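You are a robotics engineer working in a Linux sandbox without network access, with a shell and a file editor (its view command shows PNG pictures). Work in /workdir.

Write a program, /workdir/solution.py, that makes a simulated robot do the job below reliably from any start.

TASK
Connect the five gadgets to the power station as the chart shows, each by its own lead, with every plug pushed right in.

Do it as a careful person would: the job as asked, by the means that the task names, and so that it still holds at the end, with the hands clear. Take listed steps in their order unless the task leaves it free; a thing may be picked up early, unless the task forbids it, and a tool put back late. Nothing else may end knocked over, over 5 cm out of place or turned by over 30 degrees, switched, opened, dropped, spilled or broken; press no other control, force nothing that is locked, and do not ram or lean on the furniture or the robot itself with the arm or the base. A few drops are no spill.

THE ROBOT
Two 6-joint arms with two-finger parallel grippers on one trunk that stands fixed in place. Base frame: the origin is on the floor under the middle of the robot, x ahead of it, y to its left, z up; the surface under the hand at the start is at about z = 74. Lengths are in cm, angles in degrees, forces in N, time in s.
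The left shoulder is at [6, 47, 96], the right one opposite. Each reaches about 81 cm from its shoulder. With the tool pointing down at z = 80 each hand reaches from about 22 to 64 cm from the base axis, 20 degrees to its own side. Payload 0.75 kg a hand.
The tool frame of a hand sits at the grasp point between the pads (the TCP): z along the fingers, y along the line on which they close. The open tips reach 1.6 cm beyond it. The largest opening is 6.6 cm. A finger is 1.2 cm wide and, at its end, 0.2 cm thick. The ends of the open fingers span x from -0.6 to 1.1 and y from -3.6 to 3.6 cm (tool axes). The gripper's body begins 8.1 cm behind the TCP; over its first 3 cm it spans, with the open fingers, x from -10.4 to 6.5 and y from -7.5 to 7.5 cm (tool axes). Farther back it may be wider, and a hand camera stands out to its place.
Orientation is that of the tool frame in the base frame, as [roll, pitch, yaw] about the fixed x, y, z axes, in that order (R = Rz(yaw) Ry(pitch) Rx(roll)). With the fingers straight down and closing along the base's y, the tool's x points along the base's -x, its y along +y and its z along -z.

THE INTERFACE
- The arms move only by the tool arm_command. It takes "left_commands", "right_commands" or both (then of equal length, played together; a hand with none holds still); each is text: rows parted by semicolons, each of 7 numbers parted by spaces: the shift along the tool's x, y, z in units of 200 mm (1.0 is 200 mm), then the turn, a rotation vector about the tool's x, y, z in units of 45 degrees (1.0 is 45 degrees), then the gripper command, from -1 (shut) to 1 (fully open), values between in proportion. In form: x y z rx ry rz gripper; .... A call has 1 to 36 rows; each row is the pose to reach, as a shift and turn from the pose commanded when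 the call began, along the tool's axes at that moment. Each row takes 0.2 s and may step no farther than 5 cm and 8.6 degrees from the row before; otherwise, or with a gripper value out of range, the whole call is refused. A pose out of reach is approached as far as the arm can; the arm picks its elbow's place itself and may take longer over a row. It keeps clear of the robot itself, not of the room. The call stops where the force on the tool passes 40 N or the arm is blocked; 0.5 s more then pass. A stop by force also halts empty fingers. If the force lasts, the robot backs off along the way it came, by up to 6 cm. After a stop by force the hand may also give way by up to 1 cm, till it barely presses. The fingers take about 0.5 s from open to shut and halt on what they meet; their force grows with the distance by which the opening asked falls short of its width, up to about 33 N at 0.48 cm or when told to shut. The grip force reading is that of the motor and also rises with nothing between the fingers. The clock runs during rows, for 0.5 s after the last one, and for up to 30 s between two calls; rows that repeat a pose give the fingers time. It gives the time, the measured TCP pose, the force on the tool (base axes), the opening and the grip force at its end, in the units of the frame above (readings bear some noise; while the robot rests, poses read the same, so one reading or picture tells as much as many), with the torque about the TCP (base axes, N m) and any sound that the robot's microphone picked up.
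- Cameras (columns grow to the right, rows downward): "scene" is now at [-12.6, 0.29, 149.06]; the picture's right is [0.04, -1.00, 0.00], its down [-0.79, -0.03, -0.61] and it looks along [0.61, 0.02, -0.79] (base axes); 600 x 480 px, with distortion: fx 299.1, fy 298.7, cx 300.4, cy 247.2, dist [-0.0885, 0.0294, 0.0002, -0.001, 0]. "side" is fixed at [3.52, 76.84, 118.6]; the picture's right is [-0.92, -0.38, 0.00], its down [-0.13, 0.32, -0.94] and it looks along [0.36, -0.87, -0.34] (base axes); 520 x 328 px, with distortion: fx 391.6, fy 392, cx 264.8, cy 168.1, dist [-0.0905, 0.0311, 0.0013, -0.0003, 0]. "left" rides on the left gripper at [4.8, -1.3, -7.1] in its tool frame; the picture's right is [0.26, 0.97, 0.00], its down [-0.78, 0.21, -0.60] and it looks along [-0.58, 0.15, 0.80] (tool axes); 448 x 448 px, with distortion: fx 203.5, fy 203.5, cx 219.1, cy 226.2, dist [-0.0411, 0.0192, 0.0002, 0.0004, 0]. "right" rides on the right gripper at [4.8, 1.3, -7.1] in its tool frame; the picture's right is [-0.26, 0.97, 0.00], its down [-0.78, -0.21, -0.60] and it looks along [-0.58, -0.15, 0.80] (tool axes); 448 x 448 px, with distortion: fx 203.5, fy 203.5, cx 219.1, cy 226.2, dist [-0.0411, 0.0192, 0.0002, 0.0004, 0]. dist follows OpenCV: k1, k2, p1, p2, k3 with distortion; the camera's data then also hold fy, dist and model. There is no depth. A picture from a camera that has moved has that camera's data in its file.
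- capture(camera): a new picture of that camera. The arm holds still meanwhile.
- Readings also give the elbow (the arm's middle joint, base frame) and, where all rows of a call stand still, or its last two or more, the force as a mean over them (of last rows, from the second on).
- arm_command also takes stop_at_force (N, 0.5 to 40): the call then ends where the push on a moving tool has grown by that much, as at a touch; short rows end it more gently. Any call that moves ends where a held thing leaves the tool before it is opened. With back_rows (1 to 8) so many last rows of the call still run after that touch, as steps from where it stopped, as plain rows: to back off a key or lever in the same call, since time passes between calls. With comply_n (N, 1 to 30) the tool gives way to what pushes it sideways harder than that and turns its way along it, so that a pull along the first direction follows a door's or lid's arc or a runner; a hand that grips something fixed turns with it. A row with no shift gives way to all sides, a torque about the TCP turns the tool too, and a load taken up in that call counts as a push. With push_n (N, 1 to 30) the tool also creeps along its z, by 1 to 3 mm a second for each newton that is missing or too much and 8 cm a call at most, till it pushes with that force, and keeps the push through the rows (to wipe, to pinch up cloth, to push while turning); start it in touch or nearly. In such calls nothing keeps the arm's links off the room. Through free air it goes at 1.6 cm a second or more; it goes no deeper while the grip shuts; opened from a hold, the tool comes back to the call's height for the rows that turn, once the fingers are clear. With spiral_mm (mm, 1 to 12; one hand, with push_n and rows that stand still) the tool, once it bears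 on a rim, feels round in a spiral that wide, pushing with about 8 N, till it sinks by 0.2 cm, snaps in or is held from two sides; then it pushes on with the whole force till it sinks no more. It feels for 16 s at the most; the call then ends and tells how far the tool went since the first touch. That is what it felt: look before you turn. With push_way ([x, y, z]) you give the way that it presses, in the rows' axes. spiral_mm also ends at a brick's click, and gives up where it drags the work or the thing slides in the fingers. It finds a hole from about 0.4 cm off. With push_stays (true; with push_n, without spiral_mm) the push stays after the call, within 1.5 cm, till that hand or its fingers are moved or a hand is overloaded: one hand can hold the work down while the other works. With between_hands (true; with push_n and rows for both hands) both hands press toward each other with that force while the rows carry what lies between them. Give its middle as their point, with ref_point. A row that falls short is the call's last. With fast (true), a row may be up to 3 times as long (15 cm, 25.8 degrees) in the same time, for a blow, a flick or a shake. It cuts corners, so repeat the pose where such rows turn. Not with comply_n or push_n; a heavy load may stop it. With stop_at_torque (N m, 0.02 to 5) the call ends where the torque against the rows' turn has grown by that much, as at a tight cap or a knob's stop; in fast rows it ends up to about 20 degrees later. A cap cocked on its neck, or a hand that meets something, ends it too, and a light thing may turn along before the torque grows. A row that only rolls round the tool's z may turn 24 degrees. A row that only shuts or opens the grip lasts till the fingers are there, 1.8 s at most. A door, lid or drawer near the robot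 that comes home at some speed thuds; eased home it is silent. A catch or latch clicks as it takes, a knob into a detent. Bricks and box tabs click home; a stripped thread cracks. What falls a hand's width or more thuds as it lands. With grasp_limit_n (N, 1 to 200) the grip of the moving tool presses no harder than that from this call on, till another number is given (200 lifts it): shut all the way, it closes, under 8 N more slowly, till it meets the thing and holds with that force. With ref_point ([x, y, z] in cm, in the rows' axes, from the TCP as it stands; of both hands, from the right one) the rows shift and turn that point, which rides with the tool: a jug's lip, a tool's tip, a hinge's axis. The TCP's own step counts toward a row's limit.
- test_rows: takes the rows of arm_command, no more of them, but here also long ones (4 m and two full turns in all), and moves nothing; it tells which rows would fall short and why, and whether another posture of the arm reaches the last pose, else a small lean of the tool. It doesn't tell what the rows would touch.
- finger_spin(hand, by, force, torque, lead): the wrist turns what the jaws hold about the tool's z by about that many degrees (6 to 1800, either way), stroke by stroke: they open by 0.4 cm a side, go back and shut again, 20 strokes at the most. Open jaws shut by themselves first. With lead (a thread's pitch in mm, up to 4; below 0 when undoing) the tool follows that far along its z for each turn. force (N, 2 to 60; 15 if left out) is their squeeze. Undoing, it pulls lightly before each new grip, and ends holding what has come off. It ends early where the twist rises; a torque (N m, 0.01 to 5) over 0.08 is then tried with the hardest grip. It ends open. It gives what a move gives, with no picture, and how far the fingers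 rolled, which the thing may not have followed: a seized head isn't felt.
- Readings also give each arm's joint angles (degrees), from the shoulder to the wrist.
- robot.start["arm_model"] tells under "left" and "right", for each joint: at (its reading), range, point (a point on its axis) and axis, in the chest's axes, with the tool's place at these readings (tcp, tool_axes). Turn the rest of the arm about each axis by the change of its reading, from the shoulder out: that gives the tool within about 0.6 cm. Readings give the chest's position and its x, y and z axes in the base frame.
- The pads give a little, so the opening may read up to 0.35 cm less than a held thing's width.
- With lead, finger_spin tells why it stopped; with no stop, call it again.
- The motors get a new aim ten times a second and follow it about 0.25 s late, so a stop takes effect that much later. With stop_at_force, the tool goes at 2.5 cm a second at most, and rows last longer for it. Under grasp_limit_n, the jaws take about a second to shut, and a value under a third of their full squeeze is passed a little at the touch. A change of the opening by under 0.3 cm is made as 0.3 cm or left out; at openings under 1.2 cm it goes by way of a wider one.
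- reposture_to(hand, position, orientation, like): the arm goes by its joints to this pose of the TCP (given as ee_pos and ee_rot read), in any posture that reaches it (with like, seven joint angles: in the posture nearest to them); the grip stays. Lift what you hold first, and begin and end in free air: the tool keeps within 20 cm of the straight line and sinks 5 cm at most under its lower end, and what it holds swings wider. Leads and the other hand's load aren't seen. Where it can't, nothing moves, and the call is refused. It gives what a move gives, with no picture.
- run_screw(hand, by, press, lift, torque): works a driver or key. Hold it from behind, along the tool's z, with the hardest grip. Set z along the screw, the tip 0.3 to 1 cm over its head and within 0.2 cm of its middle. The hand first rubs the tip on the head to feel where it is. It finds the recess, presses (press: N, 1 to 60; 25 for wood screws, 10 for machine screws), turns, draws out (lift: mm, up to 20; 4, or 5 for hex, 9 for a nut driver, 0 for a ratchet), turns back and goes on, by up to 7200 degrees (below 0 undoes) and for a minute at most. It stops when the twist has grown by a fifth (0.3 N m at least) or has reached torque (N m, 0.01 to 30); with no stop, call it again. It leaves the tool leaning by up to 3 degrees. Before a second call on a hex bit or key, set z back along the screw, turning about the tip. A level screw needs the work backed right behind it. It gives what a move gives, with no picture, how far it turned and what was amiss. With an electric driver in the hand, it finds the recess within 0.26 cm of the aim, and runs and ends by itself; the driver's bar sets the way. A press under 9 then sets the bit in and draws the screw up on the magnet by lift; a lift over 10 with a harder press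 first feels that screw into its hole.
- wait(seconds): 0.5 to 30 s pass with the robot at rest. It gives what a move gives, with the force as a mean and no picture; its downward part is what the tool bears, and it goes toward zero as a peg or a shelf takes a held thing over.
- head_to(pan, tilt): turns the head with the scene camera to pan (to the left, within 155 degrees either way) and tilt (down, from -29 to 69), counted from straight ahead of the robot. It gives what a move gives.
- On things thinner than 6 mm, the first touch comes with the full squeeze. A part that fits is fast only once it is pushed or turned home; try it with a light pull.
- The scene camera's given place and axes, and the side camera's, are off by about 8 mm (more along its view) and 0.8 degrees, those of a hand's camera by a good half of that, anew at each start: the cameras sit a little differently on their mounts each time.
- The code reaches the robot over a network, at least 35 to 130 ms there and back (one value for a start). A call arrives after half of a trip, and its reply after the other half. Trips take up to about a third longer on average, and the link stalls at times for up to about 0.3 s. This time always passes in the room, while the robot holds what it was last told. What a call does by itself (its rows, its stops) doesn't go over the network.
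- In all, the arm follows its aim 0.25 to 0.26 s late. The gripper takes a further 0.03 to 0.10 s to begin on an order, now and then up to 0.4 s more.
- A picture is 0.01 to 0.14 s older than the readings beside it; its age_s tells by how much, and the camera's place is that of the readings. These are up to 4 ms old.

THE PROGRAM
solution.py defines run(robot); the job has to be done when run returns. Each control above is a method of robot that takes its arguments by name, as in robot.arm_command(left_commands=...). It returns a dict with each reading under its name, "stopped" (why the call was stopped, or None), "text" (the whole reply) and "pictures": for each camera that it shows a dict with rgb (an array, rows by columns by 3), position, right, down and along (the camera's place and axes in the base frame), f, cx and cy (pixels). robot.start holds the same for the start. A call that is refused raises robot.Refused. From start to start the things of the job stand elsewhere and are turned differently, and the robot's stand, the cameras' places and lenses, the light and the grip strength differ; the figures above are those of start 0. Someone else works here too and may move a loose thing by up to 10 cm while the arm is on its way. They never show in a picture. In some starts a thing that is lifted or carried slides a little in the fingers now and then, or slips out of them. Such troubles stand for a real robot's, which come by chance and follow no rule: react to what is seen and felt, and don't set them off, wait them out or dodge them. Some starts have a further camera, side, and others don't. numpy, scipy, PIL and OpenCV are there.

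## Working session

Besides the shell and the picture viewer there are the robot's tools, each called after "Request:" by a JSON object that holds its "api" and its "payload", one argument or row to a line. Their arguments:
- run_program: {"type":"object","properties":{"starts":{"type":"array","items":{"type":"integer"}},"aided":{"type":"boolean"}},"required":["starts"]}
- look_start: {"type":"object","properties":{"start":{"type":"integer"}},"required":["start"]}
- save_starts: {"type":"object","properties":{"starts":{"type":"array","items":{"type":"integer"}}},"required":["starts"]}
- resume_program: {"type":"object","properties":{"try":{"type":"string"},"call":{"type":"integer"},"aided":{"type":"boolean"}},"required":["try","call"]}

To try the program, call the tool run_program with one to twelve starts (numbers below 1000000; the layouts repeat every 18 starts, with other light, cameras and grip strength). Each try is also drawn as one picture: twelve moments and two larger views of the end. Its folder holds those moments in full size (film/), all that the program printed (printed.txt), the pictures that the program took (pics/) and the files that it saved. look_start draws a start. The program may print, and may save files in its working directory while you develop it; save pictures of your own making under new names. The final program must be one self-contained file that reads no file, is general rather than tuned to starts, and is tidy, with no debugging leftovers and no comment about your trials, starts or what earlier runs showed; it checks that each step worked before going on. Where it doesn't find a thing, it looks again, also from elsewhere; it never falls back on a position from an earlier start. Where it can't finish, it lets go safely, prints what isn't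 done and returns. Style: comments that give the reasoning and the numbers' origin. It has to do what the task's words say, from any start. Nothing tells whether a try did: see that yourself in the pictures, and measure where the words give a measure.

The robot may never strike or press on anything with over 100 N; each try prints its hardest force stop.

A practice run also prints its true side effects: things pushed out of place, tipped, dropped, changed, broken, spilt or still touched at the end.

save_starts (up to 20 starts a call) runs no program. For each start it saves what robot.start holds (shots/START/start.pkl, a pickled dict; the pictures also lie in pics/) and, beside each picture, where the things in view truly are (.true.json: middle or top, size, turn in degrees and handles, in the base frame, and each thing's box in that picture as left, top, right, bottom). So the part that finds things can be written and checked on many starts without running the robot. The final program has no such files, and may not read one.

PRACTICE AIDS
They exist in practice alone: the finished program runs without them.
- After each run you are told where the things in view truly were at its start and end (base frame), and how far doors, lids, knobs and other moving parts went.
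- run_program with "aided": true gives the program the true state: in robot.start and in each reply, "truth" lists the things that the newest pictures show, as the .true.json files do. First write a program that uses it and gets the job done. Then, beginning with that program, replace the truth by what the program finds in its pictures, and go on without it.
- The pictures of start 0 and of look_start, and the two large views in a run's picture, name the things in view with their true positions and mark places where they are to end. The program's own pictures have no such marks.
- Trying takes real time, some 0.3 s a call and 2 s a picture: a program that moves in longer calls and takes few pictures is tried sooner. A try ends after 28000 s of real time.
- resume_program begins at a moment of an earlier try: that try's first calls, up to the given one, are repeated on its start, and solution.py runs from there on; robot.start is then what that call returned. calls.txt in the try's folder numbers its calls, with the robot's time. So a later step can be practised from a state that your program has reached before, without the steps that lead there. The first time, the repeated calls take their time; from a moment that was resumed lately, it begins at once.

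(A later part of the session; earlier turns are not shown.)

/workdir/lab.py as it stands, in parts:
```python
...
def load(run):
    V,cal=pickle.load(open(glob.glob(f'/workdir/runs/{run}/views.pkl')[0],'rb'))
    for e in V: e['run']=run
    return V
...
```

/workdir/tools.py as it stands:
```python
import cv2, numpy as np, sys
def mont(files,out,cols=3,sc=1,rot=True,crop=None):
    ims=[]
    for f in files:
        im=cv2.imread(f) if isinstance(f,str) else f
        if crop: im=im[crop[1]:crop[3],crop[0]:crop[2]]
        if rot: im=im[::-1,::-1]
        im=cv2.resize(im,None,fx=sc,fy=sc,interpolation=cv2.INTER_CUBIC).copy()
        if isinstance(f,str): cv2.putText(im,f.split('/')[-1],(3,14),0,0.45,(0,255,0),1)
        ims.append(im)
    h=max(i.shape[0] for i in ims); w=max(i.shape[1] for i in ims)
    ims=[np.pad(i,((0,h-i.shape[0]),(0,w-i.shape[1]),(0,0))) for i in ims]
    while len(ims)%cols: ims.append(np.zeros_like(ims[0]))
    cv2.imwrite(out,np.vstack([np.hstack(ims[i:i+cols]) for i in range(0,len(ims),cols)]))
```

Request:
{"api": "resume_program", "payload": {
  "try": "034_start3602",
  "call": 739
}}

```text
start 3602: the program ran to its end; ended at 987 s after 0 calls; force stops 0; side effects: ch white b is still touched; picture: runs/036_start3602/film.png
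truly, at the start (base frame, cm): red charging lead middle [27.2, -20.5, 75.1]; red wide plug middle [38.6, -17.6, 75.3], turned -90.0 degrees; red small plug middle [38.6, -23.4, 75.5], turned -90.0 degrees; yellow charging lead middle [27.2, 20.0, 75.1]; yellow wide plug middle [38.6, 22.9, 75.3], turned -90.0 degrees; yellow small plug middle [38.5, 17.1, 75.3], turned -90.0 degrees; black charging lead middle [27.2, 6.5, 75.1]; black wide plug middle [38.6, 9.4, 75.3], turned -90.0 degrees; black small plug middle [38.6, 3.6, 75.5], turned -90.0 degrees; white charging lead middle [27.2, -34.0, 75.1]; white wide plug middle [38.6, -31.1, 75.3], turned -90.0 degrees; white small plug middle [38.5, -36.9, 75.3], turned -90.0 degrees; purple charging lead middle [27.2, -7.0, 75.1]; purple wide plug middle [38.6, -4.1, 75.3], turned -90.0 degrees; purple small plug middle [38.5, -9.9, 75.3], turned -90.0 degrees; alarm clock middle [54.4, 13.0, 78.8], turned -90.0 degrees
truly, at the end (base frame, cm): red charging lead middle [37.5, -9.3, 76.0]; red wide plug middle [44.6, 3.5, 78.1], turned -89.0 degrees; red small plug middle [49.6, -19.9, 77.1], turned -91.0 degrees; yellow charging lead middle [40.1, 12.3, 76.4]; yellow wide plug middle [44.6, -0.2, 78.1], turned -91.0 degrees; yellow small plug middle [49.9, 23.5, 77.1], turned -89.0 degrees; black charging lead middle [37.5, -17.6, 76.1]; black wide plug middle [44.6, -4.1, 78.1], turned -89.0 degrees; black small plug middle [48.9, -29.6, 77.0], turned -91.0 degrees; white charging lead middle [39.2, 4.5, 77.8]; white wide plug middle [44.5, -7.8, 78.1], turned -92.0 degrees; white small plug middle [50.8, 13.2, 77.1], turned -92.0 degrees; purple charging lead middle [19.1, -12.3, 75.0]; purple wide plug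 middle [27.2, -0.8, 75.3], turned -87.0 degrees; purple small plug middle [30.3, -23.2, 75.3], turned -123.0 degrees; alarm clock middle [54.5, 13.0, 78.8], turned -92.0 degrees
None
time: 986.9
left_ee_pos: [48.37, 12.98, 78.86]
left_ee_rot: [-177.4, 35.0, -178.2]
left_wrist_force: [11.9, -14.1, -8.5]
left_torque: [0.21, 0.07, 0.25]
left_finger_gap: 2.58
left_grip_force: 0.1
left_joint angles: [47.3, 39.0, 0.0, 93.7, -51.1, 31.2, 89.2]
left_elbow: [22.02, 29.7, 115.6]
right_ee_pos: [27.79, -39.97, 97.91]
right_ee_rot: [179.8, 0.3, 179.5]
right_wrist_force: [0.4, 0.1, 0.2]
right_torque: [-0.02, -0.04, -0.01]
right_finger_gap: 6.59
right_grip_force: 0.1
right_joint angles: [17.8, -22.7, 0.0, 128.4, 0.1, 74.0, 18.2]
right_elbow: [0.18, -48.91, 126.01]
left joints allow a turn about the tool's z of: [260.0, -80.0]
chest position: [0.01, -0.0, 95.99]
chest axes: [[1.0, 0.0, 0.0], [0.0, 1.0, 0.0], [0.0, 0.0, 1.0]]
head pan, tilt: [0.1, 50.0]
stops so far: 6, the hardest at 40 N
```

```bash
cd /workdir && awk -F'[][]' '($2>=649 && $2<=719)' runs/034_start3602/log.txt | grep -vE "housing [a-z ]+ [0-9]+ [0-9]+$|patch|survey|overview|held|socket|board" | cut -c1-200;  ./py - <<'EOF'
from lab import *
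for e in load('034_start3602'):
    if e['tag']=='spot' and e['side']=='left' and e['n']>470: print(e['n'],e['plug'],e['view']['tool'][:3,3],end='; ')
EOF
```

```text
[649] CK {}
[654] spot
[654] direct white small plug left 32 3.08
[659] nudge [-0.12  0.09 -0.02  0.02 -0.1   0.04]
[660] nudge [-0.26  0.17 -0.31  0.39  0.39 -0.12]
[661] floor [-2.5  -0.03] -0.17 -0.23
[664] spot
[664] cords white small plug 1.19
[666] nudge [ 0.14 -0.16  0.17 -0.31 -0.02  0.08]
[667] low 28 43 [ 0.09 -0.04  0.09 -2.   -0.57  0.5 ]
[668] nudge [-0.11  0.03 -0.01 -0.    0.03  0.28]
[669] nudge [-0.2  -0.02 -0.04  0.15  0.21 -0.29]
[670] nudge [-0.05 -0.02  0.14 -0.15 -0.21 -0.04]
[674] nudge [ 0.19 -0.3   0.44 -1.72  0.   -0.13]
[675] low 31 43 [-0.03 -0.07  0.05 -0.86  0.3  -0.31]
[676] nudge [ 0.08  0.26 -0.5   0.29 -0.14  0.04]
[677] nudge [-0.1   0.33 -0.68  0.77  0.09  0.04]
[678] nudge [-0.18  0.12 -0.66  0.83  0.41 -0.06]
[679] nudge [-0.03 -0.03 -0.54  0.29 -0.1  -0.1 ]
[680] nudge [-0.05 -0.03 -0.53  0.29 -0.1  -0.1 ]
[681] regrip white small plug 1.48 0.0 1.19
[683] grip 0.06 0.65 0.65 1.48 0.0
[683] Setback the fingers closed to 0.00 cm on the white small plug
[684] left hand out of reach, approached as far as the arm can: row 1 (row 1: the arm can't take that pose from this posture; short by 0.0 cm and 3.0 degrees)
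[686] CK {}
[690] spot
[690] direct white small plug left 35 3.07
[695] nudge [ 0.17 -0.34  0.98 -1.5  -0.6  -0.87]
[696] nudge [-0.06 -0.03 -0.03 -0.89  0.06 -0.83]
[697] floor [-2.5 -0. ] -0.16 -0.22
[700] spot
[700] cords white small plug 0.4
[702] nudge [ 0.36  0.06  0.18  0.16 -0.31  0.59]
[703] low 37 43 [ 0.09  0.08  0.05  0.19 -0.78  2.32]
[704] nudge [-0.16 -0.11 -0.02 -0.16  0.24 -0.05]
[705] nudge [-0.1   0.    0.01 -0.24 -0.06 -0.18]
[706] nudge [-0.23  0.19 -0.42  0.6   0.15 -0.43]
[707] nudge [-0.07  0.13 -0.09  0.14 -0.04  0.23]
[710] grip 0.29 -0.13 -0.13 1.27 1.2
[716] nudge [ 0.13 -0.01  0.41  0.04 -0.51 -0.13]
[717] nudge [-0.23 -0.17  0.1  -0.98  0.08 -0.91]
[719] nudge [ 0.23  0.05  0.1  -0.27 -0.12  0.07]
473 yellow small plug [ 0.38 30.46  9.04]; 475 yellow small plug [ 0.37 24.48  9.05]; 477 yellow wide plug [ 0.41 30.04  8.13]; 486 yellow wide plug [ 0.33 29.33  7.  ]; 532 yellow small plug [-0.78 22.91  9.22]; 541 yellow small plug [-0.12 22.08  7.12]; 664 white small plug [-9.52 -6.78  6.89]; 700 white small plug [-8.98 -6.25  2.88]; 745 purple wide plug [-11.81   7.64   5.42]; 
```

```bash
cd /workdir && ls && wc -l src/*.py && cat build.py && cat src/d_arm.py
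```

```text
__pycache__
ba.py
build.py
chart.py
dev.py
dev2.py
dyn.py
final.py
fing.py
fing2.py
fing3.py
gt.py
hooks
kin.py
kin2.py
lab.py
pics
py
rect.py
runs
scn.py
shots
sol.py
solution.py
src
start0
tmp
tools.py
vis.py
   99 src/a_geom.py
  217 src/b_things.py
  140 src/c_view.py
  271 src/d_arm.py
  192 src/e_plugs.py
   52 src/f2_chart.py
  164 src/f_plug.py
  173 src/g_job.py
   72 src/h_find.py
  170 src/i_grip.py
  186 src/j_insert.py
  169 src/k_plan.py
   14 src/l_run.py
 1919 total
import glob,sys,re
src=''.join(open(f).read() for f in sorted(glob.glob('/workdir/src/[a-y]*_*.py'),key=lambda f:f.replace('_',' ')))
open('/workdir/sol.py','w').write(src)
def strip(src):
    out=[l for l in src.split('\n') if not l.rstrip().endswith('#D') and not re.match(r'\s*self\.(job\.)?note\(',l)]
    s='\n'.join(out)
    s=re.sub(r'\n{4,}','\n\n\n',s); s=re.sub(r'\n{3,}(?=    )','\n\n',s)
    return s
open('/workdir/final.py','w').write(strip(src))
if len(sys.argv)>1:
    if sys.argv[1]=='final': open('/workdir/solution.py','w').write(strip(src))
    else: open('/workdir/solution.py','w').write(src+''.join(open('/workdir/hooks/'+n+'.py').read() for n in sys.argv[1:]))
# ------------------------------------------------------------------ the arms

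JOINTS = [0, 1, 3, 4, 5, 6]     # the third reading is no joint
# Joint stiffness in N m per radian, from how far the tool trails its command under load.
STIFFNESS = np.array([170, 220, 260, 100, 155, 40.0])
# What is fitted for an arm, with its likely size: six joint zero errors (degrees), a shift
# of the shoulder, and a shift of the finger model on the wrist.
ERROR_MEAN = np.r_[np.zeros(9), 0.14, 0, 0.2]
ERROR_SIGMA = np.r_[np.full(6, 3.0), 1.5, 1.5, 1.0, 0.08, 0.08, 0.08]
# Upper arm and forearm add up to 60.6 cm; a nearly straight arm steers poorly.
LONGEST_REACH = 58.5
# The robot keeps upright fingertips beyond this x, as it reads them, and so its hand off its
# body; tilted ones must stay out by a third of the wrist's setback more (from test_rows).
NEAREST_X = 24.8
CARRY_HEIGHT = 8.5              # of the TCP: the fingertips then pass over plugs that are in
TILTS = np.arange(0, 38)        # beyond these, the hand's camera would come near the board


class Arm:
    """One arm, with the calibration that turns its readings into true poses."""

    def __init__(self, job, side):
        start = job.robot.start
        self.job, self.side, self.sign = job, side, 1 if side == 'left' else -1
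        self.model = start['arm_model'][side]
        self.chest = pose(squared_up(np.array(start['chest axes']).T), start['chest position'])
        self.shoulder = apply(self.chest, self.model['point'][1])
        self.errors = ERROR_MEAN.copy()
        self.take_readings(start)
        self.command, self.opening = self.reading, FULL_OPENING
        self.given_mount = self.mount = inv(self.reading) @ camera_pose(start['pictures'][side])
        self.parked = False
        self.plug = self.held = None    # what it holds, and that plug's pose in the tool's frame

    def take_readings(self, reply):
        def read(name):
            return np.array(reply[f'{self.side}_{name}'], float)

        axes = Rotation.from_euler('xyz', read('ee_rot'), degrees=True).as_matrix()
        self.reading = pose(axes, read('ee_pos'))
        self.angles = read('joint angles')[JOINTS]
        self.gap = float(read('finger_gap'))

    # -- kinematics, in the base frame

    def chain(self, angles):
        """The tool's pose, and each joint's axis and a point on it."""
        T, axes, points = self.chest, [], []
        for k, angle in zip(JOINTS, angles):
            axis, point = unit(self.model['axis'][k]), np.array(self.model['point'][k])
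            axes.append(T[:3, :3] @ axis)
            points.append(apply(T, point))
            R = about(axis, angle - self.model['at'][k])
            T = T @ pose(R, point - R @ point)
        tool = pose(squared_up(np.array(self.model['tool_axes']).T), self.model['tcp'])
        return T @ tool, np.array(axes), np.array(points)

    def jacobian(self, angles):
        """The tool's pose, and its step for one degree of each joint."""
        T, axes, points = self.chain(angles)
        return T, np.radians(np.c_[np.cross(axes, T[:3, 3] - points), axes].T)

    def angles_for(self, target):
        angles, scale = self.angles.copy(), np.array([1, 1, 1, 20, 20, 20])
        for _ in range(25):
            T, J = self.jacobian(angles)
            J *= scale[:, None]
            change = np.linalg.solve(J.T @ J + 1e-4 * np.eye(6), J.T @ (step_to(T, target) * scale))
            angles += change / max(1, norm(change) / 20)
            if norm(change) < 0.05:
                break
        return angles

    def correction(self, angles, errors):
        return at(*errors[6:9]) @ self.chain(angles + errors[:6])[0] @ inv(self.chain(angles)[0])

    def truly(self, reading, angles, errors=None):
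        errors = self.errors if errors is None else errors
        return self.correction(angles, errors) @ reading @ at(*errors[9:])

    def give(self, point, force):
        """The step by which a command has to lead for the arm to press so at a tool point."""
        T, axes, points = self.chain(self.angles)
        levers = np.cross(axes, apply(T, point) - points) / 100
        R = self.job.board[:3, :3]
        bend = levers @ (R @ force) / STIFFNESS
        return np.r_[bend @ np.cross(axes, T[:3, 3] - points) @ R, bend @ axes @ R]

    # -- poses in the board's frame

    def tool(self):
        return inv(self.job.board) @ self.truly(self.reading, self.angles)

    def reading_for(self, target):
        wanted = reading = self.job.board @ target @ at(*-self.errors[9:])
        for _ in range(2):
            reading = inv(self.correction(self.angles_for(reading), self.errors)) @ wanted
        return reading

    def to_shoulder(self, wrists):
        return apply(inv(self.job.board), self.shoulder + self.errors[6:9]) - wrists

    def within_reach(self, target, reach=LONGEST_REACH - 2):
        """The target, drawn level towards the shoulder as far as it has to be."""
        way = self.to_shoulder(apply(target, WRIST))
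        return at(*max(norm(way) - reach, 0) * unit(way * (1, 1, 0))) @ target

    def strain(self, places, margin=0.0):
        """The cost of having the fingertips at each place (x, y, z, yaw) with each of TILTS.

        Tilting draws the wrist back and so adds reach, but the pads then cover less of a plug.
        """
        x, y, z, yaw = np.moveaxis(np.asarray(places, float)[..., None], -2, 0)
        length, yaw, tilt = norm(FINGERTIP - WRIST), np.radians(yaw), np.radians(TILTS)
        back = length * np.sin(tilt)
        wrists = np.stack([x - back * np.cos(yaw), y - back * np.sin(yaw),
                           z + length * np.cos(tilt)], -1)
        out = -self.to_shoulder(wrists)
        nearest = NEAREST_X - self.reading_for(pose(hand_axes(15), -10 * X))[0, 3] - 10
        spare = np.minimum(LONGEST_REACH - np.linalg.norm(out, axis=-1),
                           x - 0.35 * back * np.cos(yaw) - nearest) - margin
        # The last joint ends at 175 degrees; tilting adds up to 25 to this estimate of it.
        twist = np.degrees(np.abs(yaw - np.arctan2(out[..., 1], out[..., 0])))
        cost = np.abs(TILTS - 15) / 15 + np.maximum(3 - spare, 0) ** 2 / 4
        return np.where((spare < 0) | (twist > 150) | (np.abs(yaw) > 3), np.inf, cost)

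    # -- moving

    def send(self, commands, opening=None, pace=3.0, rest=1, **options):
        """Plays a path of commanded poses. Tells whether it ran to its end."""
        self.opening = self.opening if opening is None else opening
        grip = np.clip(2 * self.opening / FULL_OPENING - 1, -1, 1)
        path, last = [], self.command
        for command in commands:
            step = step_to(last, command)
            count = int(max(norm(step[:3]) / pace, np.degrees(norm(step[3:])) / 7)) + 1
            path += [moved(last, step * (k + 1) / count) for k in range(count)]
            last = command
        path += [last] * rest
        self.parked = False
        for first in range(0, len(path), 36):
            part = path[first:first + 36]
            rows = [step_to(np.eye(4), inv(self.command) @ T) for T in part]
            text = ';'.join(' '.join(f'{v:.5f}' for v in (*r[:3] / 20, *r[3:] * 4 / np.pi, grip))
                            for r in rows)
            reply = self.job.call('arm_command', **{f'{self.side}_commands': text}, **options)
            self.take_readings(reply)
            self.command = part[-1]
            if reply['stopped'] or 'out of reach' in reply['text']:
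                short = step_to(self.reading, self.command)
                self.command = self.reading     # the robot goes on from where the tool got to
                if reply['stopped'] or norm(short[:3]) > 3 or norm(short[3:]) > 0.1:
                    return False
        return True

    def move(self, *targets, **how):
        """Goes through true poses in free air; the tool may come to rest 1 cm off."""
        if not self.send([self.reading_for(T) for T in targets], **how):
            raise Setback(f'the {self.side} arm was stopped on its way')

    def stepped(self, command, step):
        """A command with a step added that is given in the board's axes."""
        R = self.job.board[:3, :3]
        return moved(command, np.r_[R @ step[:3], R @ step[3:]])

    def shift(self, step, **how):
        return self.send([self.stepped(self.command, step)], **how)

    def nudge(self, target, gain=1.0):
        """Moves on by what is still missing, which takes out sag and friction.

        Friction holds the shoulder till its command has turned back by over 2 degrees, or 2 cm
        at the tool. So fine moves go down or outward, which both lower the upper arm, and what
        would raise it is left to the other joints, at the price of a slight tilt.
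        """
        step = step_to(self.tool(), target) * gain
        J = np.kron(np.eye(2), self.job.board[:3, :3].T) @ self.jacobian(self.angles)[1]
        if np.linalg.solve(J, step)[1] * J[2, 1] > 0:
            J, weight = np.delete(J, 1, 1), np.array([1, 1, 1, 6, 6, 6])
            step = J @ np.linalg.lstsq(J * weight[:, None], step * weight, rcond=None)[0]
        if not self.shift(step):
            raise Setback(f'the {self.side} arm met something')
        self.job.note('nudge', step_to(self.tool(), target) * (1, 1, 1, 57, 57, 57))

    def reach(self, target, within=0.15):
        for _ in range(4):
            self.nudge(target)
            if norm(step_to(self.tool(), target)[:3]) < within:
                break

    def toe_height(self):
        return apply(self.tool(), TOES)[:, 2].min()

    def set_opening(self, opening, **options):
        self.send([], opening, rest=3, **options)

    def touch_down(self):
        """Presses the fingertips on the board with 9 N. Returns the height that this reads as."""
        down = by(0, 0, -max(self.toe_height(), 0.3)) + self.give(FINGERTIP, -9 * Z)
        if not self.shift(down, pace=0.4, rest=3):
            raise Setback(f'the {self.side} hand met something on the board')
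        return self.toe_height()

    def raised(self, tool):
        return self.within_reach(at(0, 0, max(CARRY_HEIGHT - tool[2, 3], 0)) @ tool, LONGEST_REACH)

    def rise(self):
        """Up to carrying height with the fingers as they are: opening would sweep plugs aside."""
        if self.job.board is not None and self.tool()[2, 3] < CARRY_HEIGHT - 2.5:
            self.send([self.reading_for(self.raised(at(-0.5, 0, 0) @ self.tool()))], pace=2)

    def park(self):
        """Out to its own side, clear of the other arm and of the head's view."""
        if not self.parked:
            self.rise()
            place = pose(hand_axes(0), (28, 40 * self.sign, 98))
            self.parked = self.send([place], FULL_OPENING, pace=4)

    # -- seeing

    def look(self):
        view = self.job.picture(self.side)
        view.reading, view.angles, view.gap = view.given @ inv(self.given_mount), self.angles, self.gap
        self.place_view(view)
        return view

    def place_view(self, view):
        view.tool = inv(self.job.board) @ self.truly(view.reading, view.angles)
        view.camera = view.tool @ self.mount
        self.hide_fingers(view, (1, -1))

    def hide_fingers(self, view, sides):
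        view.hidden[:] = 0
        for hull, side in itertools.product(FINGER_HULLS, sides):
            view.hide(apply(inv(self.mount), (hull + view.gap / 2 * Y) * (1, side, 1)), 2)

    def fit_mount(self, views):
        """Finds the camera's true place on the hand from the outline of the fingers."""
        fingers, cov = np.eye(4), spread(0.55, 0.35, lever=-self.given_mount[:3, 3])
        for k, view in enumerate(views):
            view.camera = self.given_mount
            view.hidden[:] = 0
            model = lambda eye, gap=view.gap: finger_edges(gap)
            found = view.fit(model, fingers, cov) if k else view.search(model, fingers, cov, 12000)
            if found.share < 0.6:
                return False
            fingers, cov = found.pose, found.cov
        self.mount = inv(fingers) @ self.given_mount
        return True

    def fit_errors(self, views):
        """Fits the errors to the cameras' poses that the board's edges gave.

        Returns each view's misfit in units of what the model leaves, 0.08 cm and 0.3 degrees.
        """
        scale = np.r_[np.full(3, 1 / 0.08), np.full(3, 1 / np.radians(0.3))]

        def misfits(errors):
            return np.array([step_to(self.truly(v.reading, v.angles, errors) @ self.mount,
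                                     self.job.board @ v.measured) * scale for v in views])

        def residuals(errors):
            miss = misfits(errors)
            size = np.linalg.norm(miss, axis=1, keepdims=True)
            soft = miss / (1 + (size / 3) ** 2) ** 0.3      # one wrong view must not rule
            return np.r_[soft.ravel(), (errors - ERROR_MEAN) / ERROR_SIGMA]

        self.errors = least_squares(residuals, self.errors, x_scale=ERROR_SIGMA, max_nfev=20).x
        return np.linalg.norm(misfits(self.errors), axis=1)
```

```bash
cd /workdir && cat src/a_geom.py src/b_things.py src/g_job.py
```

```text
"""Connects five gadgets to the power station as the chart shows.

Lengths are in cm, forces in N and angles in degrees, except in rotation vectors.
Unless said otherwise, places are in the frame of the board that carries everything:
origin in the middle of its top, x away from the robot, y to the left, z up.
"""
import contextlib
import itertools

import cv2
import numpy as np
from scipy.optimize import least_squares, linear_sum_assignment
from scipy.spatial.transform import Rotation

X, Y, Z = AXES = np.eye(3)


class Setback(Exception):
    """A step did not work; it can be tried again after a fresh look."""


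# ------------------------------------------------------------------ geometry

def unit(v):
    v = np.asarray(v, float)
    return v / np.maximum(np.linalg.norm(v, axis=-1, keepdims=True), 1e-9)


def norm(v):
    return float(np.linalg.norm(v))


def turn(vector):
    return Rotation.from_rotvec(vector).as_matrix()


def about(axis, degrees):
    return turn(axis * np.radians(degrees))


def pose(axes=AXES, place=(0, 0, 0)):
    T = np.eye(4)
    T[:3, :3], T[:3, 3] = axes, place
    return T


def at(x, y, z):
    return pose(AXES, (x, y, z))


def inv(T):
    return pose(T[:3, :3].T, -T[:3, :3].T @ T[:3, 3])


def apply(T, points):
    return np.asarray(points, float) @ T[:3, :3].T + T[:3, 3]


def moved(T, step):
    """T shifted by step[:3] and turned about its own origin by step[3:]."""
    return pose(turn(step[3:]) @ T[:3, :3], T[:3, 3] + step[:3])


def by(x, y, z):
    """A step that only shifts."""
    return np.array([x, y, z, 0, 0, 0.0])


def step_to(A, B):
    """The step that moves pose A to pose B."""
    return np.r_[B[:3, 3] - A[:3, 3], Rotation.from_matrix(B[:3, :3] @ A[:3, :3].T).as_rotvec()]


def squared_up(axes):
    u, _, v = np.linalg.svd(np.asarray(axes, float))
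    return u @ v


def heading(T):
    return float(np.degrees(np.arctan2(T[1, 0], T[0, 0])))


def hand_axes(tilt, yaw=0.0):
    """Fingers down, closing across the heading yaw, their tips tilted towards it."""
    return about(Z, yaw) @ about(Y, -tilt) @ np.diag([-1.0, 1.0, -1.0])


def spread(shift, degrees, lever=(0, 0, 0), axes=AXES):
    """Covariance of a step, from deviations along and about the given axes.

    lever leads from the point about which the thing may turn to its origin.
    """
    sigma = np.r_[np.broadcast_to(shift, 3), np.radians(np.broadcast_to(degrees, 3))]
    A = np.eye(6)
    A[:3, 3:] = np.cross(AXES, lever).T
    A = A @ np.kron(np.eye(2), axes) * np.maximum(sigma, 1e-4)
    return A @ A.T


# ---------------------------------------------------------------- the things
# All sizes were measured on the kit, by fitting its edges in many pictures at once.

# An edge is sought as a step in a weighted sum of log R, G, B that is larger inside the
# thing than around it. Weights that sum to about zero are blind to shadows.
LIGHT = np.ones(3) / 3
CONTRAST = {
    'blue': (-.7, 0, .7), 'orange': (.9, 0, -.7), 'green': (-1, 1, 0), 'pink': (.4, -1.1, .7),
    'grey': (-.9, 0, .7), 'dark': (-.6, -.2, .2), 'wood': (1, 0, -1), 'glass': (-.6, .1, .6),
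    'yellow': (.5, .5, -1), 'black': (-.9, 0, .5), 'purple': (0, -.8, .8),
    'red': (.7, -.9, 0), 'white': (-.3, 0, .9)}

BOARD_HALF = (20.0, 37.0)
BOARD_THICKNESS = 0.9
TABLE_Z = 74.0              # in the base frame, from the robot's description

# The housings stand in cradles that are open to the front: x and y of the middle of the
# front face, (depth, width, height), edge radius, colour, and the plug that they take.
HOUSINGS = {
    'station': (7.95, 3.0, (11.0, 21.0, 8.45), 0.49, 'dark', 'wide'),
    'speaker': (13.35, 30.55, (5.5, 9.0, 7.52), 0.75, 'blue', 'flat'),
    'clock': (14.35, 20.05, (4.5, 7.78, 7.52), 0.63, 'orange', 'flat'),
    'fan': (12.85, -12.95, (6.0, 6.63, 4.58), 0.69, 'green', 'barrel'),
    'night light': (12.25, -22.45, (6.6, 6.66, 4.69), 0.61, 'pink', 'barrel'),
    'battery': (8.85, -31.95, (10.0, 6.86, 4.08), 0.72, 'grey', 'flat')}
TOPS = {'fan': 10.2, 'night light': 9.2}    # with the head and the dome on them
PORT_PITCH, PORT_Z, SOCKET_Z = 3.8, 3.2, 2.2

LEADS = ('red', 'yellow', 'black', 'white', 'purple')
CORD_LENGTH = 37.5
# A plug's frame: origin in the middle of its body, x towards its nose, y across its width.
BODY_LENGTH, SLEEVE_LENGTH, SLEEVE_RADII = 2.6, 0.9, (0.32, 0.24)
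# kind: body (width, height, edge radius), nose (length, width, height, edge radius),
# and the opening that the gripper reads when it holds the body.
PLUGS = {
    'wide': ((1.7, 0.9, 0.3), (0.9, 1.2, 0.45, 0.03), 1.59),
    'flat': ((1.3, 0.8, 0.25), (0.7, 0.83, 0.26, 0.12), 1.19),
    'barrel': ((1.2, 1.2, 0.45), (1.0, 0.55, 0.55, 0.27), 1.08)}
EASY_DEPTH = {'wide': 0.35, 'flat': 0.43, 'barrel': 0.68}      # how far 8 N push a nose in

# One finger in the tool frame, y counted outward from its pad; triangulated from the hand's
# camera at several openings. First its outline as (from, to, inward, samples), then two
# convex hulls that cover it.
FINGER_EDGES = (((0.55, 0.22, 1.28), (1.32, 1.56, -2.2), (-1, -0.3, -0.3), 12),
                ((0.19, 0.17, 1.57), (-0.32, 0.15, 1.56), (0, 1, -1), 3),
                ((-0.66, 0.15, 1.28), (-2.41, 0.56, -4.85), (0, 1, 0), 16))
FINGER_HULLS = (
    np.array([[0.48, 0.15, 1.6], [-0.58, 0.05, 1.6], [0.48, 0, 1.6], [-2.5, 0.55, -5.2],
              [1.55, 1.9, -3.2], [1.9, 0.6, -5.2]]),
    np.array([[1.55, 1.9, -3.2], [1.7, 2.8, -3.6], [1.9, 3.4, -4.3], [2.0, 3.6, -5.2],
              [2.2, 4.6, -8.0], [1.9, 0.5, -5.2], [-2.5, 0.5, -5.2], [-2.5, 0.9, -8.1],
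              [1.9, 0.8, -8.1]]))
# The face of the gripper's body that is nearest the fingers, from the robot's description.
PALM = np.array(list(itertools.product(np.linspace(-10.4, 6.5, 7), np.linspace(-7.5, 7.5, 7), [-8.1])))
FINGERTIP = np.array([0, 0, 1.6])
# The corners with which an upright and a tilted finger meet the board, found by touching it.
TOES = np.array([[0, 0, 1.6], [0.9, 0, 1.3]])
WRIST = np.array([0, 0, -20.0])
TRUNK_SHADOW = 22           # the trunk hides the table from the head up to this x in the base frame
FULL_OPENING = 6.6


def line(a, b, inward, contrast, count):
    """Samples of an edge, one a row: point, direction, inward direction, contrast."""
    a, b = np.asarray(a, float), np.asarray(b, float)
    rest = np.r_[unit(b - a), inward, contrast]
    return np.c_[np.linspace(a, b, count), np.tile(rest, (count, 1))]


def rectangle(middle, u, v, contrast, count):
    """The edges of a flat rectangle with half sides u and v, short of its corners."""
    return np.vstack([line(middle + s * a - 0.6 * b, middle + s * a + 0.6 * b, -s * unit(a),
                           contrast, count) for a, b in ((u, v), (v, u)) for s in (1, -1)])


def outline(middle, size, radius, eye, contrast, spacing=0.45, most=7):
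    """The silhouette of a box with rounded edges, as seen from eye."""
    core = np.maximum(np.asarray(size) / 2 - radius, 1e-3)
    edges = []
    for k, sa, sb in itertools.product(range(3), (1, -1), (1, -1)):
        a, b = (k + 1) % 3, (k + 2) % 3
        p = middle + sa * core[a] * AXES[a] + sb * core[b] * AXES[b]
        out = unit((p - eye)[a] * AXES[b] - (p - eye)[b] * AXES[a])
        if out[a] * sa * out[b] * sb >= 0:
            out = out * np.sign(out[a] * sa + out[b] * sb)
            reach = 0.85 * core[k] * AXES[k]
            count = int(np.clip(2 * core[k] / spacing, 2, most))
            edges.append(line(p + radius * out - reach, p + radius * out + reach, -out,
                              contrast, count))
    return np.vstack(edges)


def corner_arcs(size, radius, eye, contrast, count=16):
    """The parts of that silhouette that run round the box's corners."""
    first = unit(np.cross(eye, X + 0.01 * Y))
    out = np.array([about(unit(eye), 360 * (k + 0.5) / count) @ first for k in range(count)])
    points = np.sign(out) * (np.asarray(size) / 2 - radius) + radius * out
    return np.c_[points, np.cross(unit(eye), out), -out, np.tile(contrast, (count, 1))]


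def placed(edges, T):
    R = T[:3, :3].T
    return np.c_[apply(T, edges[:, :3]), edges[:, 3:6] @ R, edges[:, 6:9] @ R, edges[:, 9:]]


def crossings(eye, points, middle, size):
    """Whether each ray from eye through a point meets a box, and if so before the point."""
    ray = points - eye
    ray = np.where(np.abs(ray) < 1e-6, 1e-6, ray)
    a, b = (middle - size / 2 - eye) / ray, (middle + size / 2 - eye) / ray
    enter, leave = np.minimum(a, b).max(1), np.maximum(a, b).min(1)
    meets = (enter < leave) & (enter > 0)
    return meets, meets & (enter < 0.97)


class Housing:
    """The station or a gadget. Its frame has its origin at the foot of its front face."""

    def __init__(self, name):
        x, y, size, self.radius, self.colour, self.kind = HOUSINGS[name]
        self.name, self.pose, self.size = name, at(x, y, 0), np.array(size)
        self.middle, self.top = self.size * (0.5, 0, 0.5), TOPS.get(name, size[2])

    def mouth(self, port=3):
        """A socket's place. Port 1 is the leftmost; a gadget's one socket is in the middle."""
        return np.array([0, (3 - port) * PORT_PITCH, PORT_Z if self.kind == 'wide' else SOCKET_Z])

    def edges(self, eye):
        edges = [outline(self.middle, self.size, self.radius, eye, CONTRAST[self.colour],
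                         most=14 if self.kind == 'wide' else 7)]
        if self.name == 'clock':        # its display
            edges.append(rectangle(5.4 * Z, 3.156 * Y, 1.532 * Z, CONTRAST['glass'], 5))
        if norm(eye) > 50:              # from so far, a socket is no more than a pixel or two
            return np.vstack(edges)
        if self.kind == 'wide':         # each port is a dark hole in a light frame
            for port in range(1, 6):
                edges += [rectangle(self.mouth(port), 1.305 * Y, 0.853 * Z, 0.7 * LIGHT, 4),
                          rectangle(self.mouth(port), 0.655 * Y, 0.26 * Z, -0.7 * LIGHT, 3)]
        elif self.kind == 'flat':
            edges.append(rectangle(self.mouth(), 0.433 * Y, 0.153 * Z, -0.7 * LIGHT, 3))
        else:
            rim = np.array([about(X, a) @ Y for a in range(0, 360, 30)])
            edges.append(np.c_[self.mouth() + 0.282 * rim, np.cross(rim, X), -rim,
                               np.tile(-0.7 * LIGHT, (len(rim), 1))])
        return np.vstack(edges)


class Kit:
    """The board with the housings on it."""

    def __init__(self):
        self.housings = [Housing(name) for name in HOUSINGS]
        self.station, *self.gadgets = self.housings

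    def hides(self, eye, points, margin=-0.45):
        """Which points lie behind a housing, or with a margin above zero, near its outline."""
        hidden = np.zeros(len(points), bool)
        for housing in self.housings:
            local = inv(housing.pose)
            hidden |= crossings(apply(local, eye), apply(local, points), housing.middle,
                                housing.size + 2 * margin)[1 if margin < 0 else 0]
        return hidden

    def edges(self, eye):
        (dx, dy), wood = BOARD_HALF, CONTRAST['wood']
        edges = [line((-18, s * dy, 0), (12, s * dy, 0), -s * Y, wood, 12) for s in (1, -1)]
        edges.append(line((-dx, -35, 0), (-dx, 35, 0), X, wood, 20))
        edges += [placed(h.edges(apply(inv(h.pose), eye)), h.pose) for h in self.housings]
        edges = np.vstack(edges)
        return edges[~self.hides(eye, edges[:, :3])]

    def clear_of(self, tool, opening):
        """Whether a hand keeps 0.4 cm off every housing."""
        fingers = np.vstack(FINGER_HULLS) + opening / 2 * Y
        hand = np.vstack([PALM, fingers, fingers * (1, -1, 1)])
        for housing in self.housings:
            points = apply(inv(housing.pose) @ tool, hand)
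            over = np.all(np.abs(points - housing.middle)[:, :2] < housing.size[:2] / 2 + 0.4, 1)
            if np.any(points[over, 2] < housing.top + 0.4):
                return False
        return True


def finger_edges(opening):
    edges = []
    for mirror in ((1, 1, 1), (1, -1, 1)):
        for a, b, inward, count in FINGER_EDGES:
            a, b = (a + opening / 2 * Y) * mirror, (b + opening / 2 * Y) * mirror
            edges.append(line(a, b, np.multiply(inward, mirror), -LIGHT, count))
    return np.vstack(edges)


def plug_edges(kind, colour, eye, with_nose=True):
    """A plug's silhouette: body, the cord's tapering sleeve, and the metal nose."""
    (width, height, radius), nose, _ = PLUGS[kind]
    size, contrast = np.array([BODY_LENGTH, width, height]), CONTRAST[colour]
    body = np.vstack([outline(np.zeros(3), size, radius, eye, contrast, spacing=0.2, most=9),
                      corner_arcs(size, radius, eye, contrast)])
    root, end = -BODY_LENGTH / 2 * X, -(BODY_LENGTH / 2 + SLEEVE_LENGTH) * X
    sleeve_box = (root + end) / 2, np.array([SLEEVE_LENGTH, 0.66, 0.66])
    body = body[~crossings(eye, body[:, :3], *sleeve_box)[0]]
    side = unit(np.cross(X, eye))
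    rest = [line(root - 0.1 * X + s * SLEEVE_RADII[0] * side, end + s * SLEEVE_RADII[1] * side,
                 -s * side, contrast, 5) for s in (1, -1)]
    middle = (BODY_LENGTH + nose[0]) / 2 * X
    if colour == 'white':       # it makes no edge against its nose
        body = body[~crossings(eye, body[:, :3], middle, np.add(nose[:3], 0.1))[0]]
    if with_nose:
        rest.append(outline(middle, nose[:3], nose[3], eye, CONTRAST['grey'], spacing=0.2))
    rest = np.vstack(rest)
    return np.vstack([body, rest[~crossings(eye, rest[:, :3], np.zeros(3), size + 0.06)[0]]])


def box_corners(middle, size):
    return middle + np.array(list(itertools.product((-0.5, 0.5), repeat=3))) * size



# ------------------------------------------------------------------- the job

HEAD_POSES = ((0, 50), (-12, 42), (12, 46))     # pan and tilt; the others are for a second look
MOST_STEPS, MOST_SETBACKS = 60, 8               # an untroubled job takes about 17 steps
GRIP_BEHIND = 0.25          # fingertips behind the body's middle leave its front in view


class Grasp:
    """A way to take a plug: the arm, its tilt, and whether it comes from the nose's end."""

    def __init__(self, arm, tilt, backwards=False):
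        self.arm, self.tilt, self.backwards = arm, tilt, backwards

    def pose(self, place, height=0.0, along=-GRIP_BEHIND):
        """The tool's pose with its fingertips on either side of a plug at place, and so high."""
        axes = hand_axes(self.tilt, heading(place) + 180 * self.backwards)
        x, y, _ = apply(level(place), along * X) - axes @ FINGERTIP
        return pose(axes, (x, y, height - np.min(TOES @ axes[2])))


def footing(place, height=0.0):
    """The fingertips' x, y, z and yaw at a plug that lies at place."""
    return np.array([*place[:2, 3], height, heading(place)])


def hand_turn(plug, backwards):
    """What a grasp adds to the plug's footings. It is the same at both ends of a carry, or the
    hand would turn the plug the long way round and curl its cord."""
    return np.array([0, 0, 0, -180 * backwards * np.sign(winding(plug))])


class Job:
    def __init__(self, robot):
        self.robot, self.kit = robot, Kit()
        self.board = None       # the board's pose in the base frame
        self.drift = spread(0, 0)       # how far it may have slid since it was last seen
        self.head_error = None
        self.arms = [Arm(self, 'left'), Arm(self, 'right')]
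        self.plugs = []
        self.room = None        # see room_map
        self.snaps = self.pops = 0      # a plug snaps as it goes home, and pops as it leaves

    def other(self, arm):
        return self.arms[arm is self.arms[0]]

    def call(self, control, **arguments):
        reply = getattr(self.robot, control)(**arguments)
        heard = ' '.join(row for row in reply['text'].splitlines() if row.startswith('heard'))
        self.snaps += heard.count('snap')
        self.pops += heard.count('pop')
        return reply

    def picture(self, camera):
        return View(self.call('capture', camera=camera)['pictures'][camera])

    def note(self, *a, **k): pass  #D

    # -- finding the board and calibrating the arms on it

    def overview(self, head_poses=HEAD_POSES):
        """A picture from the head, with its camera placed by the board's edges."""
        for arm in self.arms:
            arm.park()
        height = TABLE_Z + BOARD_THICKNESS
        for pan, tilt in head_poses:
            self.call('head_to', pan=pan, tilt=tilt)
            view = self.picture('scene')
            found = None
            if self.board is not None:
                found = view.search(self.kit.edges, self.head_error @ self.board,
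                                    spread(0.5, 0.4), 500, 1, (4, 3, 2))
            if found is None or found.share < 0.5:
                # The board may lie anywhere between the hands' reaches of 22 and 64 cm.
                found = view.search(self.kit.edges, at(41, 0, height),
                                    spread((7, 8, 0.6), (0.7, 0.7, 6)), 40000, 6)
            self.note('overview', found.agreeing, found.visible)
            if found.share > 0.4:
                break
        else:
            raise Setback('the board with the station is not to be seen')
        view.camera = inv(found.pose) @ view.given
        seen = level(found.pose if self.board is None else inv(self.head_error) @ found.pose, height)
        if self.board is None:
            self.board, self.head_error = seen, found.pose @ inv(seen)
        elif norm(step_to(self.board, seen) * (1, 1, 0, 0, 0, 30)) > 0.7:
            self.note('board moved', step_to(self.board, seen))
            self.board, self.drift = seen, spread((0.3, 0.3, 0), (0, 0, 0.5))
        for housing in self.kit.housings:
            self.follow(view, housing)
        return view

    def follow(self, view, housing):
        """Finds a housing anew if it has left its place, as it does when its lead is pulled."""
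        there = view.fit(housing.edges, housing.pose, spread((0.15, 0.15, 0.05), 0.3))
        self.note('housing', housing.name, there.agreeing, there.visible)
        if there.share < 0.75:
            found = view.search(housing.edges, housing.pose, spread((3, 1.5, 0.05), (0.3, 0.3, 8)))
            # From here a pixel is 0.3 cm; shifts under 1 cm are left to the hands' cameras.
            far = norm(step_to(housing.pose, found.pose) * (1, 1, 0, 0, 0, 8)) > 1
            if far and found.share > max(there.share + 0.2, 0.6):
                housing.pose = level(found.pose)
                self.note('housing moved', housing.name, housing.pose[:2, 3], heading(housing.pose))

    def measure_camera(self, view, shift, degrees, far_off=True):
        """Finds a hand camera's pose from the board; the errors turn about the wrist."""
        cov = spread(shift, degrees, lever=-apply(view.tool, WRIST))
        found = (view.search if far_off else view.fit)(self.kit.edges, np.eye(4), cov)
        view.measured = inv(found.pose) @ view.camera
        return found

    def calibrate(self, arm):
        """The readings are 2 to 6 degrees off, and a socket allows 0.1 cm; the camera, which
        sees both the fingers and the housings, closes that gap."""
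        self.other(arm).park()
        for x, y in ((-9, 22), (-4, 16), (-12, 28)):
            arm.move(pose(hand_axes(0), (x, y * arm.sign, 11)), opening=FULL_OPENING, pace=4)
            pair = [arm.look()]
            arm.set_opening(4.3)
            if arm.fit_mount(pair + [arm.look()]):
                break
        else:
            raise Setback(f'the {arm.side} camera does not show its fingers clearly')
        views, good = [], []
        # x, y, z, tilt and yaw: high up at first, then spread over where the hand will work.
        for x, y, z, tilt, yaw in ((-5, 22, 14, 12, 0), (-4, 10, 11, 22, -8), (-2, 3, 7, 30, 0),
                                   (-8, 14, 7, 25, 25), (2, 19, 5.5, 15, 0), (1, 29, 6, 20, -12),
                                   (-6, 26, 9, 28, -30), (-1, 9, 6, 16, 0), (-4, -6, 6, 15, 0),
                                   (-2, -15, 7, 25, 0)):
            target = pose(hand_axes(tilt, yaw * arm.sign), (x, y * arm.sign, z))
            arm.move(arm.within_reach(target), opening=FULL_OPENING)
            view = arm.look()
            views.append(view)
            found = self.measure_camera(view, *((0.4, 1.2) if len(good) > 1 else (0.8, 3.0)))
            if found.share > 0.4 and found.agreeing > 50:
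                good.append(view)
                arm.fit_errors(good)
        good = []
        for view in views:      # once more, now that the guesses are close
            arm.place_view(view)
            if self.measure_camera(view, 0.2, 0.6, far_off=False).share > 0.4:
                good.append(view)
        if len(good) < 4 or np.sum(arm.fit_errors(good) < 5) < 4:
            raise Setback(f'the {arm.side} arm could not be calibrated')
        for view in good:
            arm.place_view(view)
            view.camera = view.measured
        return good

    def look(self, arm):
        """A hand picture, used first to follow the board, which creeps under hard pushes."""
        view = arm.look()
        self.hide_plugged(view)
        self.drift = self.drift + spread((0.02, 0.02, 0), (0, 0, 0.02))
        cov = self.drift + spread(0.06, 0.25, lever=-view.camera[:3, 3])
        if self.drift[0, 0] > 0.15 ** 2:
            found = view.search(self.kit.edges, np.eye(4), cov, 1000, 2, (5, 3, 2))
        else:
            found = view.fit(self.kit.edges, np.eye(4), cov)
        self.note('board', found.agreeing, found.visible, step_to(np.eye(4), found.pose) * (1, 1, 1, 57, 57, 57))
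        if found.agreeing > 40 and found.share > 0.35:
            gain = self.drift @ np.linalg.inv(cov)
            step = gain @ step_to(np.eye(4), found.pose)
            self.board = self.board @ moved(np.eye(4), step * (1, 1, 0, 0, 0, 1))
            self.drift = self.drift - gain @ (cov - found.cov) @ gain.T
        arm.place_view(view)
        return view

    def hide_plugged(self, view):
        for plug in self.plugs:
            if plug.state != 'loose':
                plug.hide_in(view, plug.home, 3)
```

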